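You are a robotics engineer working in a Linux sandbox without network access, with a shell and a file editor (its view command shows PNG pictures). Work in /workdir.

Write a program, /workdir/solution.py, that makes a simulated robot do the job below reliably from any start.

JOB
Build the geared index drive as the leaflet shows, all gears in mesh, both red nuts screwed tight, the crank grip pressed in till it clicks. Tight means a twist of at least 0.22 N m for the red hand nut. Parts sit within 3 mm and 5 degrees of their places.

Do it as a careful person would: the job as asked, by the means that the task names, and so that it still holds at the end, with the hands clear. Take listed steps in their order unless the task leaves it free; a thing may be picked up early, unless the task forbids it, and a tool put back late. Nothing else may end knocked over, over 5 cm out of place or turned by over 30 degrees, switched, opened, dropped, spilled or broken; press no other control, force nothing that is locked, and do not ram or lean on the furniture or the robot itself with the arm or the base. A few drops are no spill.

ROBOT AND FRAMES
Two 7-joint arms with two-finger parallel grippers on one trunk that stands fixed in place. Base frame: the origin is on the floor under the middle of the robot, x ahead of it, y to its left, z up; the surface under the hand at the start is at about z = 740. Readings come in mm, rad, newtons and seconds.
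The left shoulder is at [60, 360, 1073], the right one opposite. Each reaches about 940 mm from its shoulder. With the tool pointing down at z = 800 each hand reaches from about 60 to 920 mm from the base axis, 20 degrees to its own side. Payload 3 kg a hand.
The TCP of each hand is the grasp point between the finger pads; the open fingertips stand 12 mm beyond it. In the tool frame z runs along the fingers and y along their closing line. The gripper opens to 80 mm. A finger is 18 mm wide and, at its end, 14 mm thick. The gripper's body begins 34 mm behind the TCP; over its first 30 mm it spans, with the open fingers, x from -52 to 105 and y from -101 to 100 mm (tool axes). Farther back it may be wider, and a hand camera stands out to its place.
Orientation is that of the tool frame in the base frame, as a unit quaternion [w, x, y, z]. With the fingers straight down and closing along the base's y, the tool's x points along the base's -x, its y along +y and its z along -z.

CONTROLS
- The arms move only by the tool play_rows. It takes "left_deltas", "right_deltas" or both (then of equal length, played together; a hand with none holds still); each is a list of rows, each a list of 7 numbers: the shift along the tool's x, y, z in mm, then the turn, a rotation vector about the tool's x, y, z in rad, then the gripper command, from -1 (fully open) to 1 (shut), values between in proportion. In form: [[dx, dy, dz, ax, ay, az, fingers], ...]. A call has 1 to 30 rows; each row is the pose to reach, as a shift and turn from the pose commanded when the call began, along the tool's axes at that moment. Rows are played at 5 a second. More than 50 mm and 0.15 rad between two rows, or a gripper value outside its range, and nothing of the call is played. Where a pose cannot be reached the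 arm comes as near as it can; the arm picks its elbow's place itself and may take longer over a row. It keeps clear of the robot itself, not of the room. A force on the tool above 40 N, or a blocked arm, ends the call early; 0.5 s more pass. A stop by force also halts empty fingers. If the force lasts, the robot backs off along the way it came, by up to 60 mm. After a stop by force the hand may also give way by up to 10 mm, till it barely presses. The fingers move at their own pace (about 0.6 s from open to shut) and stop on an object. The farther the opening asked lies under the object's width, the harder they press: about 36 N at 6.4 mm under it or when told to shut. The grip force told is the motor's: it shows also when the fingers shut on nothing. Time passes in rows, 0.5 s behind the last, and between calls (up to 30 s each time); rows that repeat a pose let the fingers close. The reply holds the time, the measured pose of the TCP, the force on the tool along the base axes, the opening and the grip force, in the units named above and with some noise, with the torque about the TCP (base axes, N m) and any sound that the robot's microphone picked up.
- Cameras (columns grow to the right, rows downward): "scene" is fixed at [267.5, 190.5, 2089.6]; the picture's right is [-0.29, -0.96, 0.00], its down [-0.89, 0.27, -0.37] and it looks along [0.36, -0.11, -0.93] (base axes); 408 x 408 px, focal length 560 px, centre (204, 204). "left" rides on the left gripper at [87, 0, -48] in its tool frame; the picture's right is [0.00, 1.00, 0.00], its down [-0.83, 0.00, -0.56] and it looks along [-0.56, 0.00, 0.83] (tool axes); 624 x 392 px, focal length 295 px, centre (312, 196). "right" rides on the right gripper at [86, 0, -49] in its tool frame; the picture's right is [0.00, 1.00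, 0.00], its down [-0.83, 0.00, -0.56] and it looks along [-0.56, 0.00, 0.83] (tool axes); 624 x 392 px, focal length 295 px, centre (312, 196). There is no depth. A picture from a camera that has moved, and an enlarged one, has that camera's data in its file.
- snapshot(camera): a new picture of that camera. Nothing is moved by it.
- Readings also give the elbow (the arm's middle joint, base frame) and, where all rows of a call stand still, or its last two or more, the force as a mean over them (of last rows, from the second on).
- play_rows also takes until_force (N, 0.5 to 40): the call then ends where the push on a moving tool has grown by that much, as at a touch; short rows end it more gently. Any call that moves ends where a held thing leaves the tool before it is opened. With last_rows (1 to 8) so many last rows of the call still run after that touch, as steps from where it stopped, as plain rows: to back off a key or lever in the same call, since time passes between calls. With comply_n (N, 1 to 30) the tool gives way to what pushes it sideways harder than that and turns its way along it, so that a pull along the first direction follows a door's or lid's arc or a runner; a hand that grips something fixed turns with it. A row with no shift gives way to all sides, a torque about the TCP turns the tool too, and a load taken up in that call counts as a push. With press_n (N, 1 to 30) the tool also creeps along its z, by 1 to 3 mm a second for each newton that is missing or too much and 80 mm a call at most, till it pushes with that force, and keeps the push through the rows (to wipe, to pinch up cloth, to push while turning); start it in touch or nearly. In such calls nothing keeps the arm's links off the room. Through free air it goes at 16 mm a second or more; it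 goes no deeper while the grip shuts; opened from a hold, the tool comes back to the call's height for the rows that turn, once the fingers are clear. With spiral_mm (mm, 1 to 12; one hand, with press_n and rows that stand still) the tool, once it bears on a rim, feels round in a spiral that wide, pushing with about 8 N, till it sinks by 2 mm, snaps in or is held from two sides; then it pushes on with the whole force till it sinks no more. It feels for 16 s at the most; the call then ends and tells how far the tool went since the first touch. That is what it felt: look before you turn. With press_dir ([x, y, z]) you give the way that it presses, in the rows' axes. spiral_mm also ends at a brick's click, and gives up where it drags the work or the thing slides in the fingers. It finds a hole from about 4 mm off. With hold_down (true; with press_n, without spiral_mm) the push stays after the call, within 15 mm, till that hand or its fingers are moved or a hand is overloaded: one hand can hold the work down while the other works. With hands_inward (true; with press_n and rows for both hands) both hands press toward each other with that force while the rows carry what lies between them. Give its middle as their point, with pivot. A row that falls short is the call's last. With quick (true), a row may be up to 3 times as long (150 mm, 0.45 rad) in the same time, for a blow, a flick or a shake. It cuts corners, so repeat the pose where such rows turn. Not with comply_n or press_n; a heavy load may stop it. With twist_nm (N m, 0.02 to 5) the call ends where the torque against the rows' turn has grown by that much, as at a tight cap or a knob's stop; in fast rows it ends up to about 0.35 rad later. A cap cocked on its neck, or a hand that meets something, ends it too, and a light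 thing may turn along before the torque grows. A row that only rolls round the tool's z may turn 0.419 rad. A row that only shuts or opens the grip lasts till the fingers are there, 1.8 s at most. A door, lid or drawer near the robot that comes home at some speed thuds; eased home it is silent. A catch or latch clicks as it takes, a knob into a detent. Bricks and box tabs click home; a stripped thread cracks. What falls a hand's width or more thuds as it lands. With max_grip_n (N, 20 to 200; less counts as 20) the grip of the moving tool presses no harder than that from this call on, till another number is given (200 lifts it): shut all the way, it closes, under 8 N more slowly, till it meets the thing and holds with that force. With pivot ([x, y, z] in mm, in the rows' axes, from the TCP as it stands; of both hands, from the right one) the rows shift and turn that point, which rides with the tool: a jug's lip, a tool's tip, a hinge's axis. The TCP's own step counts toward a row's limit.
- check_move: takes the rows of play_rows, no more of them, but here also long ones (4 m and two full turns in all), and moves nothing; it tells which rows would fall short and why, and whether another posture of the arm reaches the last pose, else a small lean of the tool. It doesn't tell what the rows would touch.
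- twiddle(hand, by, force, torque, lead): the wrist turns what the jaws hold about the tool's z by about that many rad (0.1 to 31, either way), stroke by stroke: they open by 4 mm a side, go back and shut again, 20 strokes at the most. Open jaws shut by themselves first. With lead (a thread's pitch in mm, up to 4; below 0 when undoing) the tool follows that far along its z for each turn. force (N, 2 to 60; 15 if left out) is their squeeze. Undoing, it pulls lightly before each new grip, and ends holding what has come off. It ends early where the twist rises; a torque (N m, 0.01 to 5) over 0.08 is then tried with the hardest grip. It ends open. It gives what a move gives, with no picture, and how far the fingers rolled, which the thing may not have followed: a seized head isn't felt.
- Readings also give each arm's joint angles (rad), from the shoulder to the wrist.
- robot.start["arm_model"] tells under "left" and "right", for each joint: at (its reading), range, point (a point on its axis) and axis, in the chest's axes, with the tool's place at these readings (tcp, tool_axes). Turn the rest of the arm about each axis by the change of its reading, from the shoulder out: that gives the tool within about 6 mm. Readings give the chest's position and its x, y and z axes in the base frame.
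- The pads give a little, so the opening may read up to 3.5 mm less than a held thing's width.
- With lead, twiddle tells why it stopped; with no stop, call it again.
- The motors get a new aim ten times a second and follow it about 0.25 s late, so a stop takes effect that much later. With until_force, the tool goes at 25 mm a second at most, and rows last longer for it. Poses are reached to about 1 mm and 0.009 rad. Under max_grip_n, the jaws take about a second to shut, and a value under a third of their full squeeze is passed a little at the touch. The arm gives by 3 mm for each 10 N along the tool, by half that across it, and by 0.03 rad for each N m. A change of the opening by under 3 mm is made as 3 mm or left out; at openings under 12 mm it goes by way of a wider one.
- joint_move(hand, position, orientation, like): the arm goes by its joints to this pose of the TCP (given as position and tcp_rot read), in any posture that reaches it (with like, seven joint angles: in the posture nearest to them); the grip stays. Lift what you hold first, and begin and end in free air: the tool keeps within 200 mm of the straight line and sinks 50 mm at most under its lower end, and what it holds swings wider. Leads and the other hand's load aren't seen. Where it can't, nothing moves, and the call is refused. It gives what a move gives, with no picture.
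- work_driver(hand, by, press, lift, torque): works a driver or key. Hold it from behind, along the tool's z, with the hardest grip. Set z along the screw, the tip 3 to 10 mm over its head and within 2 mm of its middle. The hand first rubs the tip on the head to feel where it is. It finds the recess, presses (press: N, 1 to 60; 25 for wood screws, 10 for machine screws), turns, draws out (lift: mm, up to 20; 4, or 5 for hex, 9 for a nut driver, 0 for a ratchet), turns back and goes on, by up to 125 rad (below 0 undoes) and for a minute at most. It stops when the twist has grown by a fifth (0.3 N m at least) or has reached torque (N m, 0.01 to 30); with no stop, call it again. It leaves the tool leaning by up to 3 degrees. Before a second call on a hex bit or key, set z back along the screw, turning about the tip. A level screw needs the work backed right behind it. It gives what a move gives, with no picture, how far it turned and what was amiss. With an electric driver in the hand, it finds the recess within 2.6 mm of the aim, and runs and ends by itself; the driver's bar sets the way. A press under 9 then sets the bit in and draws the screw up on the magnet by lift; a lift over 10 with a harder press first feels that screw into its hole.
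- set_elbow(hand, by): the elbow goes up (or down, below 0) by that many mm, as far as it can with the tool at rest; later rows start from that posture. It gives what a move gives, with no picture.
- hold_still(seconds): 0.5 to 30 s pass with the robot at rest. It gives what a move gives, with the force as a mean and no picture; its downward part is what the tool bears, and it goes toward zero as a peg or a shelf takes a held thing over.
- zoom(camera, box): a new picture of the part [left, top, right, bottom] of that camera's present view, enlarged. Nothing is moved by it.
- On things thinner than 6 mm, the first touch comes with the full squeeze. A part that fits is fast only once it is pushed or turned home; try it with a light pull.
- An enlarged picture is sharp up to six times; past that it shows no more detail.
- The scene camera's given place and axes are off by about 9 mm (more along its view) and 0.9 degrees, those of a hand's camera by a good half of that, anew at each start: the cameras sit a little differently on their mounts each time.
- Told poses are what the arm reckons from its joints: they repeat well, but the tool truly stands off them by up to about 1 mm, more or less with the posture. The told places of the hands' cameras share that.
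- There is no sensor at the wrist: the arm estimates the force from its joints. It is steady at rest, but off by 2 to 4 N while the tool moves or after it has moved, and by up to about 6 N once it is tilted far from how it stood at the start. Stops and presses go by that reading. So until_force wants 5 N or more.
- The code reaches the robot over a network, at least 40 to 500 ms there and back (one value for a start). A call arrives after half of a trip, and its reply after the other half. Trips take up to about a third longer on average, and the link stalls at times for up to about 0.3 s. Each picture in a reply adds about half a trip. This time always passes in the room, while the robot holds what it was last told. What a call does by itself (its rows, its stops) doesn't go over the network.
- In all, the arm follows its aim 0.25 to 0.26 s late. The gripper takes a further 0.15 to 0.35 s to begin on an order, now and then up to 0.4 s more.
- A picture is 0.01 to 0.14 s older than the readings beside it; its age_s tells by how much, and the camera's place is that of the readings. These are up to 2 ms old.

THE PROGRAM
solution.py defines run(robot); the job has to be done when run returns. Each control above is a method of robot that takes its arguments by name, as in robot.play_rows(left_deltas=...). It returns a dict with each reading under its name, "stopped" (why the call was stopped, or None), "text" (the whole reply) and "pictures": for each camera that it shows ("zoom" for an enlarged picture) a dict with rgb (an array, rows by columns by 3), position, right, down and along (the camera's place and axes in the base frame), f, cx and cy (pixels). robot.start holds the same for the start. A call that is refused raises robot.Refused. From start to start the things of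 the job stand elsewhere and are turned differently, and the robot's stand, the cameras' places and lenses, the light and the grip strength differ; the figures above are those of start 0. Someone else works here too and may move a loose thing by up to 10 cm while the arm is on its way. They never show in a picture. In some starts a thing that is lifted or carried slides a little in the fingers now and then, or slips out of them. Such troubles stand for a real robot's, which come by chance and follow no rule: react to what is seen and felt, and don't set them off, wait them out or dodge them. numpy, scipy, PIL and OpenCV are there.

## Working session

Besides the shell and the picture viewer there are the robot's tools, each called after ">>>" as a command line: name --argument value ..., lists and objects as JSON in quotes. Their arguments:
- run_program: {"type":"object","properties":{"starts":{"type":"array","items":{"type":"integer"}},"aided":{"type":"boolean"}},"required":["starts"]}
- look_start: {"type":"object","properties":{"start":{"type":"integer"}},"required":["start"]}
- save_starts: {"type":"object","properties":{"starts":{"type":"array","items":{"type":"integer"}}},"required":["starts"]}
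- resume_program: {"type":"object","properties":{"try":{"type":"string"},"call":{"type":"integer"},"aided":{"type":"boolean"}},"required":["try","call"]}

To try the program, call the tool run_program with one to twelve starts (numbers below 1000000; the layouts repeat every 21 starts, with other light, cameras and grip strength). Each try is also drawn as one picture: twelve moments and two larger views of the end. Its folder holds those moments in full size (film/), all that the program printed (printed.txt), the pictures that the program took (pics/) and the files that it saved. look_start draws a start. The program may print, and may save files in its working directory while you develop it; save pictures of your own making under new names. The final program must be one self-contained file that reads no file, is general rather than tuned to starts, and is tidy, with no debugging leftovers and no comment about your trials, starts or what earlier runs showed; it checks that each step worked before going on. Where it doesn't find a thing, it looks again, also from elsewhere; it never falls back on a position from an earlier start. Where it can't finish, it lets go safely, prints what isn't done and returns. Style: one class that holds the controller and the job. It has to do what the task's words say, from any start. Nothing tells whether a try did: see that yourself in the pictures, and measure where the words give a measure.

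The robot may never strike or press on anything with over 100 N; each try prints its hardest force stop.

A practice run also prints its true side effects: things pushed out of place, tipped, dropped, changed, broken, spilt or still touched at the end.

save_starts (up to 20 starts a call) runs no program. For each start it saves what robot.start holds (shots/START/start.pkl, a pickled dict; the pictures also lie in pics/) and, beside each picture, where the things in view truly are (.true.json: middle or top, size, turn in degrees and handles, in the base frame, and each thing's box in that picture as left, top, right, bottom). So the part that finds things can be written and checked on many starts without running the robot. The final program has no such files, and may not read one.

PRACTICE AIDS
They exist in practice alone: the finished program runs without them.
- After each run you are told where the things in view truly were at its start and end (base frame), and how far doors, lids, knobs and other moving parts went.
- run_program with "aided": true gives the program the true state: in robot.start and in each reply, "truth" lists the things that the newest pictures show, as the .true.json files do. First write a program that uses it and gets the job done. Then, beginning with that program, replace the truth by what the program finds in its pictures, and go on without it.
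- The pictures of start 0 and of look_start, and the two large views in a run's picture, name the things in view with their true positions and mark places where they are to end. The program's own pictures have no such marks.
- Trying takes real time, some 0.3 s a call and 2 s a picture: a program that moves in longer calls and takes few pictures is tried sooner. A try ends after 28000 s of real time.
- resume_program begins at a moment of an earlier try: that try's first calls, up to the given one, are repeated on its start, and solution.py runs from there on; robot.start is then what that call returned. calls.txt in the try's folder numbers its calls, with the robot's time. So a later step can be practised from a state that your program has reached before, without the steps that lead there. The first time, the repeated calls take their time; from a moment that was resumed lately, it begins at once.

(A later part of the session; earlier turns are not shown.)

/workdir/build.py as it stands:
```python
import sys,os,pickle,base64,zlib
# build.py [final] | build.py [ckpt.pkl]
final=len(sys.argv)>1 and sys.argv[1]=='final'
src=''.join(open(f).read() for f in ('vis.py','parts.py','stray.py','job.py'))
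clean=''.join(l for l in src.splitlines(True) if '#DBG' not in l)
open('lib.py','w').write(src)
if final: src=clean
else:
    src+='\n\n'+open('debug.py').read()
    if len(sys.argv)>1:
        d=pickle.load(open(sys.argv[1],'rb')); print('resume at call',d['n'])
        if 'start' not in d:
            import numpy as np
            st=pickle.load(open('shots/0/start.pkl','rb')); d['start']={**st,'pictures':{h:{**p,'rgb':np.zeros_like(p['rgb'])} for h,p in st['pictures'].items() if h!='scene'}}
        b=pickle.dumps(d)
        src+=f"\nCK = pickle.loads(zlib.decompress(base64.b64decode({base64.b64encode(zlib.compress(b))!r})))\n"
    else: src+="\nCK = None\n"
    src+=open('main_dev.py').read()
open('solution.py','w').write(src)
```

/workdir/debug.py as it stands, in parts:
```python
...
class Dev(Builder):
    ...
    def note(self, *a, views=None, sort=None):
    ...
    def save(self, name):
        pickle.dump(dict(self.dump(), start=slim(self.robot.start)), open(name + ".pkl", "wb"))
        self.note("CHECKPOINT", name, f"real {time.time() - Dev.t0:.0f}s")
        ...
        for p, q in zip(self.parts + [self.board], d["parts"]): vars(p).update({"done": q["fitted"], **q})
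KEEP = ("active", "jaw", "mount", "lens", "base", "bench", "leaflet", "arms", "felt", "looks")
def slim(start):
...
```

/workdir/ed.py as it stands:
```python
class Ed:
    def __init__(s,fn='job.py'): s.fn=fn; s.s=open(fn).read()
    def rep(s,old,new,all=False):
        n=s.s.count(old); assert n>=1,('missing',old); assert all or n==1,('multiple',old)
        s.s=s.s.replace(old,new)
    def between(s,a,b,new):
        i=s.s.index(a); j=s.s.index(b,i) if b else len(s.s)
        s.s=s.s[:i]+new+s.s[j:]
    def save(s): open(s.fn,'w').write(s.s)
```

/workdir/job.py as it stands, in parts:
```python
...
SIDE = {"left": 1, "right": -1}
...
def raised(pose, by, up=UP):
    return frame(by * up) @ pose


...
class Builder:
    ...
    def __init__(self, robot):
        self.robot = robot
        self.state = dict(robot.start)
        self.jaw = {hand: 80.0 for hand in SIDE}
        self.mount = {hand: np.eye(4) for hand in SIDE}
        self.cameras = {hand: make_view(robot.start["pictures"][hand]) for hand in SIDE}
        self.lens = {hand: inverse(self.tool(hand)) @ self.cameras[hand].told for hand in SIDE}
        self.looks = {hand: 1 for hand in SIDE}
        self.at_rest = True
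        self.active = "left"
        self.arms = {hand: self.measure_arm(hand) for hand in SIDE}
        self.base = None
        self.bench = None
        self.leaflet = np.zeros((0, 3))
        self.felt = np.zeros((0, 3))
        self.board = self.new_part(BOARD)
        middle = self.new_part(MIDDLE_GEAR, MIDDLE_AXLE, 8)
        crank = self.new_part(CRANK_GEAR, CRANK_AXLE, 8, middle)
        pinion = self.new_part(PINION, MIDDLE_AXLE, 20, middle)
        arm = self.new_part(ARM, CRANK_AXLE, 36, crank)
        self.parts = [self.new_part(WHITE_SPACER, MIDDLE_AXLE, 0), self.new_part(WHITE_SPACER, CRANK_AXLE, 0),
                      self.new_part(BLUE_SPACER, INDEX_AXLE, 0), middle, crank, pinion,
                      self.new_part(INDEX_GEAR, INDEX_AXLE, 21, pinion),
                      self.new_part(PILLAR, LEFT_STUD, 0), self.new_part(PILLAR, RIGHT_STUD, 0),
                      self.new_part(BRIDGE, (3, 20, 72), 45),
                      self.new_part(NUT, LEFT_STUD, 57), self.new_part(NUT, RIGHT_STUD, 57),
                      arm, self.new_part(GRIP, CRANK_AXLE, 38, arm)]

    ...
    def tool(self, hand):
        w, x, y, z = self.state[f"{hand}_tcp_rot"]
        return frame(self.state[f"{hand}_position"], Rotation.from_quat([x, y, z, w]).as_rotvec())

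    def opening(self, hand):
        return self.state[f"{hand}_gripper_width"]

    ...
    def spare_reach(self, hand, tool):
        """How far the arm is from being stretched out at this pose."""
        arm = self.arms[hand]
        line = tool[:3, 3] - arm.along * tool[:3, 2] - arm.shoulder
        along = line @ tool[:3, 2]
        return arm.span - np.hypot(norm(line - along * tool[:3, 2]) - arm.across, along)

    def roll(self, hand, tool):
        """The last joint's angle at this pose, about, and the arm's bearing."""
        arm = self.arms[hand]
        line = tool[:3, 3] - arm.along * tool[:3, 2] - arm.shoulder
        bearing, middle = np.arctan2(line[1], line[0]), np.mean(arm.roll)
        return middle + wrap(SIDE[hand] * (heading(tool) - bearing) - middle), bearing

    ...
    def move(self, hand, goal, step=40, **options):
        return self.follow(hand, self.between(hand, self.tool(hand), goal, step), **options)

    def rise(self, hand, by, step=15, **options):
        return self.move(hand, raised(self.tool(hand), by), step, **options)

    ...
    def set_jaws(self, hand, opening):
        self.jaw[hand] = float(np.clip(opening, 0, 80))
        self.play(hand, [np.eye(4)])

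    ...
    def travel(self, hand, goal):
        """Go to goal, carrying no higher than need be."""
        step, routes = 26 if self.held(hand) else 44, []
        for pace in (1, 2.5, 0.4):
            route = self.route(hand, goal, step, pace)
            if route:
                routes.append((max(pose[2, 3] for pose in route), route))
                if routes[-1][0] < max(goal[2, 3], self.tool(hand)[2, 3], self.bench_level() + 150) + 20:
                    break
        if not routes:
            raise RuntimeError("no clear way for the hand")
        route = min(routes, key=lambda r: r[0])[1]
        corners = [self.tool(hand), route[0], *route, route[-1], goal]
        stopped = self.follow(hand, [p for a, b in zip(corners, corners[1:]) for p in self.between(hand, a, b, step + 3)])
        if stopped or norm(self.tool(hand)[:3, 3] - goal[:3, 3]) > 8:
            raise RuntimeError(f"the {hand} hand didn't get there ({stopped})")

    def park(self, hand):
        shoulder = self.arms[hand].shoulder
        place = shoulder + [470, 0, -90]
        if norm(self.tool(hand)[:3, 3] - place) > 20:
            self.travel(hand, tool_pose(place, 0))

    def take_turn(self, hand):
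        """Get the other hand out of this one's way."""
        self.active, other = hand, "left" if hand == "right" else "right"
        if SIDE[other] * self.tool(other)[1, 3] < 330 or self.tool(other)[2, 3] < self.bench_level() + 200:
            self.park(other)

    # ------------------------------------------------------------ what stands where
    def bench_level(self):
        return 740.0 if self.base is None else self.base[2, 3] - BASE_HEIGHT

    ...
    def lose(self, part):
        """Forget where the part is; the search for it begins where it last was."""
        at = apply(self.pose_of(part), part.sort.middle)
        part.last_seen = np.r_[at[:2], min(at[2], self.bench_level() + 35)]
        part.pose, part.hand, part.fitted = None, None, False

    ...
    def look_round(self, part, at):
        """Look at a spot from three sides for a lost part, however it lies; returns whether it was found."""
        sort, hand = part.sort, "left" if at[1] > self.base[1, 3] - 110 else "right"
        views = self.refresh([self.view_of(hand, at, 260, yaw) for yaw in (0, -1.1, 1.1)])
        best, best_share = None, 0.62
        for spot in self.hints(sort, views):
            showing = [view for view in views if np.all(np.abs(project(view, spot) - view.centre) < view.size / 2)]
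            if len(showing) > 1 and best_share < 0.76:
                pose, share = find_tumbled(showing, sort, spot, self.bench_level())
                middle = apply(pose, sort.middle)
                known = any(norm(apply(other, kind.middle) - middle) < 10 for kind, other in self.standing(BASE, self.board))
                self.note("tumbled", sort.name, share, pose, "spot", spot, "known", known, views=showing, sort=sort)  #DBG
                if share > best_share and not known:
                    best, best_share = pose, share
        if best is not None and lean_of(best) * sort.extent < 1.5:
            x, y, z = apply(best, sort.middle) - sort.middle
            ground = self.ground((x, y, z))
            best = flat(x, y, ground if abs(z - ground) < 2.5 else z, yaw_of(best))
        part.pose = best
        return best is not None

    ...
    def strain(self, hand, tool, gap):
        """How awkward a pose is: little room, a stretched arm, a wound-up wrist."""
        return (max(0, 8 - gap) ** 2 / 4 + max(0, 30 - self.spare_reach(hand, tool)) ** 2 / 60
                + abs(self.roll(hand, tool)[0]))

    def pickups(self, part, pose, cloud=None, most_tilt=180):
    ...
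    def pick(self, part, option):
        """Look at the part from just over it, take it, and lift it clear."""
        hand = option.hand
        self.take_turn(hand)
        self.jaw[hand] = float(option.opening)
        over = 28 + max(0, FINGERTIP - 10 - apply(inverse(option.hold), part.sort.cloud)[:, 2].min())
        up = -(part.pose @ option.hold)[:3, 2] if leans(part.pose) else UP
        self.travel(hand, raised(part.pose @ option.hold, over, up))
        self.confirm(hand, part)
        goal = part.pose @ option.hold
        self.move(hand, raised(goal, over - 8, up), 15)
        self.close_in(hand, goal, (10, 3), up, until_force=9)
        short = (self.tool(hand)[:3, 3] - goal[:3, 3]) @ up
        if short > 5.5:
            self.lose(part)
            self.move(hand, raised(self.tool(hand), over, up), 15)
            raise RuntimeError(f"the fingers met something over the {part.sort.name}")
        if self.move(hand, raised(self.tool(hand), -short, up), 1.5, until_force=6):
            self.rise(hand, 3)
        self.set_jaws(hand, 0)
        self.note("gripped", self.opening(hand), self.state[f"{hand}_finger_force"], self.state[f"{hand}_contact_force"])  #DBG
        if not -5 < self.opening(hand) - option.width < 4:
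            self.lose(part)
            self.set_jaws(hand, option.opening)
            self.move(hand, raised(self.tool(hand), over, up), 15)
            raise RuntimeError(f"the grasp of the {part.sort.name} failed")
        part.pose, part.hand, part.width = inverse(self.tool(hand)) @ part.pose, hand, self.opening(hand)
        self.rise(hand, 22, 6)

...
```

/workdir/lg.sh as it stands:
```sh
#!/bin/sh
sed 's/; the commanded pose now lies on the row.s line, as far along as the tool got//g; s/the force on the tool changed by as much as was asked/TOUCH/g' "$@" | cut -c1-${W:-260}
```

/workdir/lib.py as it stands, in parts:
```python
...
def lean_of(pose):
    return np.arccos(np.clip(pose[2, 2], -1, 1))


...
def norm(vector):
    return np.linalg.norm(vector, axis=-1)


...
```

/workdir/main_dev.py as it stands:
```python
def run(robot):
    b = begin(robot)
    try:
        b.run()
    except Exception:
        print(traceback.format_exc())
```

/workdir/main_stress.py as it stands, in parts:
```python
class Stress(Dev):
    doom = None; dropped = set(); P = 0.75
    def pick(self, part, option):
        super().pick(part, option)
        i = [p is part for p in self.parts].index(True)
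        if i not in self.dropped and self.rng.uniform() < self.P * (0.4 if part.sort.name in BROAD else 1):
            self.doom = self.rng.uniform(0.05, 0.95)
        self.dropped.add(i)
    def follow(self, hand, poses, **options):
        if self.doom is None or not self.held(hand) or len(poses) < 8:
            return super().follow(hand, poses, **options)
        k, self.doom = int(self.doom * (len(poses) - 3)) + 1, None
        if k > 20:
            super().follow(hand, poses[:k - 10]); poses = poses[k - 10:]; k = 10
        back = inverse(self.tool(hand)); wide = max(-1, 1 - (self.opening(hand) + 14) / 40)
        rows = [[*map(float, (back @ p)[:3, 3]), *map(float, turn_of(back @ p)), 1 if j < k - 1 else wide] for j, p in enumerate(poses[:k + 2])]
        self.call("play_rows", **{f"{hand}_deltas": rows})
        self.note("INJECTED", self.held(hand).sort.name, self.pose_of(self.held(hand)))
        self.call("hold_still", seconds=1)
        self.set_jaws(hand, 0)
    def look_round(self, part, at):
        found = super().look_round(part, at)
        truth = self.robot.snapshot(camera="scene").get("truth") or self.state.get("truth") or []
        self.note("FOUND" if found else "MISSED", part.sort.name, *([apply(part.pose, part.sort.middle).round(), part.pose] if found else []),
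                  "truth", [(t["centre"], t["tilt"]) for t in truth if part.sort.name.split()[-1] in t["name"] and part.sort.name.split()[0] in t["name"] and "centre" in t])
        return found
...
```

View /tmp/m.png

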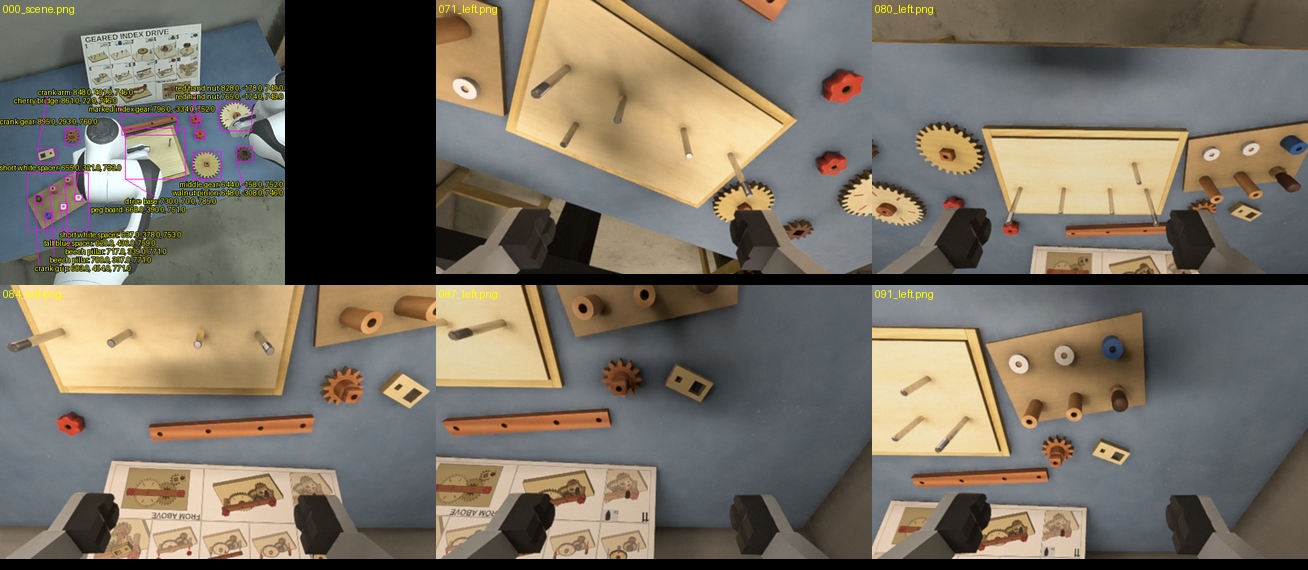

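```bash
cd /workdir && python3 - <<'EOF'
from ed import Ed
e=Ed('job.py')
e.rep('''        shoulder = self.arms[hand].shoulder
        place = shoulder + [470, 0, -90]
''','''        place = self.arms[hand].shoulder + [430, 170 * SIDE[hand], -70]
''')
e.rep('''        self.active, other = hand, "left" if hand == "right" else "right"
        if SIDE[other] * self.tool(other)[1, 3] < 330 or self.tool(other)[2, 3] < self.bench_level() + 200:
            self.park(other)
''','''        self.active = hand
        self.park("left" if hand == "right" else "right")
''')
e.rep('''        if best is not None and lean_of(best) * sort.extent < 1.5:
''','''        if best is not None and best[2, 2] > 0 and np.ptp(sort.cloud[:, :2] @ best[2, :2]) < 3.2:
''')
e.rep('''        self.felt = np.zeros((0, 3))
''','''        self.felt = np.zeros((0, 3))
        self.mishaps = []
''')
e.rep('''        if stopped or norm(self.tool(hand)[:3, 3] - goal[:3, 3]) > 8:
''','''        if stopped or norm(self.tool(hand)[:3, 3] - goal[:3, 3]) > 8:
            self.mishaps.append((hand, goal))
''')
e.rep('''        """How awkward a pose is: little room, a stretched arm, a wound-up wrist."""
        return (max(0, 8 - gap) ** 2 / 4 + max(0, 30 - self.spare_reach(hand, tool)) ** 2 / 60
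                + abs(self.roll(hand, tool)[0]))
''','''        """How awkward a pose is: little room, a stretched arm, a wound-up wrist, trouble there before."""
        troubles = sum(hand == which and norm((tool - other)[:2, 3]) < 35 and np.abs(tool - other)[:3, :3].max() < 0.15
                       for which, other in self.mishaps)
        return (max(0, 8 - gap) ** 2 / 4 + max(0, 30 - self.spare_reach(hand, tool)) ** 2 / 60
                + abs(self.roll(hand, tool)[0]) + 15 * troubles)
''')
e.rep('''        if short > 5.5:
            self.lose(part)
            self.move(hand, raised(self.tool(hand), over, up), 15)
            raise RuntimeError(f"the fingers met something over the {part.sort.name}")
        if self.move(hand, raised(self.tool(hand), -short, up), 1.5, until_force=6):
            self.rise(hand, 3)
        self.set_jaws(hand, 0)
        self.note("gripped", self.opening(hand), self.state[f"{hand}_finger_force"], self.state[f"{hand}_contact_force"])  #DBG
        if not -5 < self.opening(hand) - option.width < 4:
            self.lose(part)
''','''        if short < 5.5:
            if self.move(hand, raised(self.tool(hand), -short, up), 1.5, until_force=6):
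                self.rise(hand, 3)
            self.set_jaws(hand, 0)
        self.note("gripped", short, self.opening(hand), self.state[f"{hand}_finger_force"], self.state[f"{hand}_contact_force"])  #DBG
        if not -5 < self.opening(hand) - option.width < 4:
            self.lose(part)
            self.mishaps.append((hand, goal))
''')
e.save()
e=Ed('debug.py')
e.rep('"felt", "looks")','"felt", "looks", "mishaps")')
e.save()
EOF
grep -n "mishaps\|def builder_from" -A0 devtools.py; sed -n '/def builder_from/,/^def /p' devtools.py; grep -v "  close\|CHECKPOINT tr\|calibration view" runs/019_start26/log.txt | grep -A22 -B3 "arm slipped" | W=200 ./lg.sh;  grep -v "  close\|CHECKPOINT tr\|calibration view" runs/019_start24/log.txt | grep -A22 -B3 "isn't where" | W=200 ./lg.sh; grep CHECKPOINT runs/019_start24/log.txt
```

```text
65:def builder_from(state,width=None,start=0):
def builder_from(state,width=None,start=0):
    s0=pickle.load(open(f'shots/{start}/start.pkl','rb'))
    b=Builder(SimpleNamespace(start=s0)); b.note=lambda *a,**k:None
    for k,v in state.items():
        if k not in('parts','n'): setattr(b,k,v)
    for p,q in zip(b.parts+[b.board],state['parts']): vars(p).update(q)
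    return b
def screen_obs(d,but):
[487 1104s]  gripped 57.40 35.00 [0.1, 0.6, 0.4]
   <489 play_rows> stopped in row 8 (left hand): the held thing left the tool; the commanded pose is now the measured one []
[489 1108s]  
!! Trouble: the crank arm slipped out of the fingers
[499 1127s]  spot peg board []
[499 1127s]  spot crank grip []
[499 1127s] o060 tumbled crank arm 0.87 <586.1 28.1 740.4 yaw -137.3 lean 1.2> spot [585.77  28.33 746.08] known False
[499 1127s]  direct crank arm 8.87 left 0 <586.0 28.1 754.3 yaw -137.3 lean 180.0>
[502 1161s] o061 relocate crank arm 0.83 <586.3 28.8 740.6 yaw -137.5 lean 0.0>
[507 1167s]  gripped 31.20 35.30 [1.4, -0.1, -1.3]
[511 1175s] o062 fitted crank gear 0.73 <688.0 149.0 766.2 yaw 15.2 lean 0.0> local <-78.7 -41.8 8.1 yaw 105.1 lean 0.0>
[514 1179s] o063 hold crank arm 0.79 <685.0 161.5 823.5 yaw 104.7 lean 0.3> moved [ 0.41  0.22 -0.4 ] [ 0.19 -0.09  0.19] width 31.20
[518 1182s]  lined up [-0.52 -0.28 15.59] [ 0.11 -0.14  0.03] short 0
[520 1186s]  lowered [-0.72  0.02  0.79] [0.6, 0.4, 1.6] [0.05, 0.02, 0.03]
[524 1190s] o064 fitted crank arm 0.56 <683.4 162.5 794.2 yaw 105.0 lean 0.0> local <-92.2 -46.4 36.2 yaw -165.1 lean 0.0>
[524 1190s]  CHECKPOINT ck13 real 2206s
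[524 1190s]  direct crank grip 0.13 left 0 <692.8 429.2 786.7 yaw 180.0 lean 180.0>
[527 1195s] o065 relocate crank grip 0.74 <692.5 430.1 750.5 yaw -0.1 lean 0.0>
[532 1202s]  gripped 19.70 34.90 [0.7, -0.9, -0.3]
[536 1209s] o066 fitted crank arm 0.53 <683.6 162.8 793.9 yaw 108.5 lean 0.0> local <-92.4 -46.2 35.8 yaw -161.6 lean 0.0>
[539 1212s] o067 hold crank grip 0.82 <678.5 179.6 824.1 yaw -11.7 lean 0.6> moved [-0.18  0.16 -0.56] [ 0.17 -0.62  0.  ] width 19.70
[543 1216s]  lined up [-0.39  0.1  12.68] [ 0.23 -0.16 -0.26] short 0
[545 1219s]  lowered [ 1.11 -0.2   0.98] [-0.1, 1.1, 2.9] [-0.13, 0.08, 0.07]
   <546 play_rows> None ['heard: snap']
[546 1222s]  pressed 13 <679.6 179.2 829.3 yaw 169.1 lean 179.7> -1.72 [0.0, 3.3, 12.3]
   <553 play_rows> stopped in row 6 (left hand): TOUCH []
[171 327s]  direct middle gear 1.50 left 0 <575.8 -150.2 766.0 yaw 119.7 lean 180.0>
[175 336s] o015 relocate middle gear 0.08 <576.3 -150.1 740.3 yaw 118.7 lean 0.0>
[175 336s]  
!! Trouble: the middle gear isn't where it was seen
[186 361s]  spot peg board []
[186 361s]  spot crank gear []
[186 361s]  spot pinion [((0.85), ([ 683., -320.,  741.])), ((0.73), ([ 682., -319.,  741.])), ((0.71), ([ 681., -319.,  741.]))]
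[186 361s]  spot index gear []
[186 361s]  spot pillar []
[186 361s]  spot pillar []
[186 361s]  spot bridge []
[186 361s]  spot nut []
[186 361s]  spot nut [((0.7), ([ 776., -157.,  741.])), ((0.52), ([ 777., -157.,  741.]))]
[186 361s]  spot crank arm []
[186 361s]  spot crank grip []
[186 361s] o016 tumbled middle gear 0.91 <625.3 -204.6 739.8 yaw 30.5 lean 0.4> spot [ 624.47 -205.22  752.53] known False
[186 361s]  direct middle gear 6.24 left 12 <625.1 -204.3 767.6 yaw 120.5 lean 168.0>
[190 400s] o017 relocate middle gear 0.92 <625.9 -204.9 740.8 yaw 30.7 lean 0.0>
[195 407s]  gripped 17.40 32.00 [-0.6, 0.7, 1.2]
[201 418s] o018 base 0.76 0.70 <730.0 69.7 758.6 yaw -90.0 lean 0.1>
[205 423s] o019 hold middle gear 0.83 <748.4 115.6 845.0 yaw 179.6 lean 2.3> moved [ 0.78 -0.05  6.52] [-0.11 -1.9   0.37] width 16.80
[209 435s]  lined up [-0.77  0.54 46.4 ] [ 0.13 -0.08  0.03] short 0
   <210 play_rows> stopped in row 7 (left hand): TOUCH []
[210 437s]  lowered [-0.47  0.54 44.3 ] [-2.2, 1.1, 3.3] [-0.18, -0.31, -0.1]
   <211 play_rows> stopped in row 3 (left hand): it sank and bears again, or is held from two sides; the commanded pose is now the measured one ['the left tool went since the first touch: [0.8, -0.9, 
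[211 442s]  eased 0 [ 0.63 -0.66  0.1 ] <750.5 114.3 800.3 yaw -89.9 lean 170.2> [-0.5, -0.1, 1.4]
[76 144s]  CHECKPOINT ck00 real 342s
[102 215s]  CHECKPOINT ck01 real 416s
[128 255s]  CHECKPOINT ck02 real 460s
[154 298s]  CHECKPOINT ck03 real 507s
[175 336s]  CHECKPOINT tr0175 real 546s
[215 447s]  CHECKPOINT ck04 real 684s
[242 494s]  CHECKPOINT ck05 real 734s
[285 567s]  CHECKPOINT ck06 real 812s
[313 623s]  CHECKPOINT ck07 real 890s
[341 670s]  CHECKPOINT ck08 real 940s
[369 717s]  CHECKPOINT ck09 real 1001s
[424 817s]  CHECKPOINT ck10 real 1101s
[480 1069s]  CHECKPOINT ck11 real 1721s
[517 1294s]  CHECKPOINT ck12 real 2267s
[544 1341s]  CHECKPOINT ck13 real 2326s
[582 1409s]  CHECKPOINT ck14 real 2477s
```

```bash
cd /workdir && sed -i 's/P = 0.75/P = 0.6/' main_stress.py && cp main_stress.py main_dev.py && python3 build.py && python3 -c "import solution"
```

```text
(no output)
```

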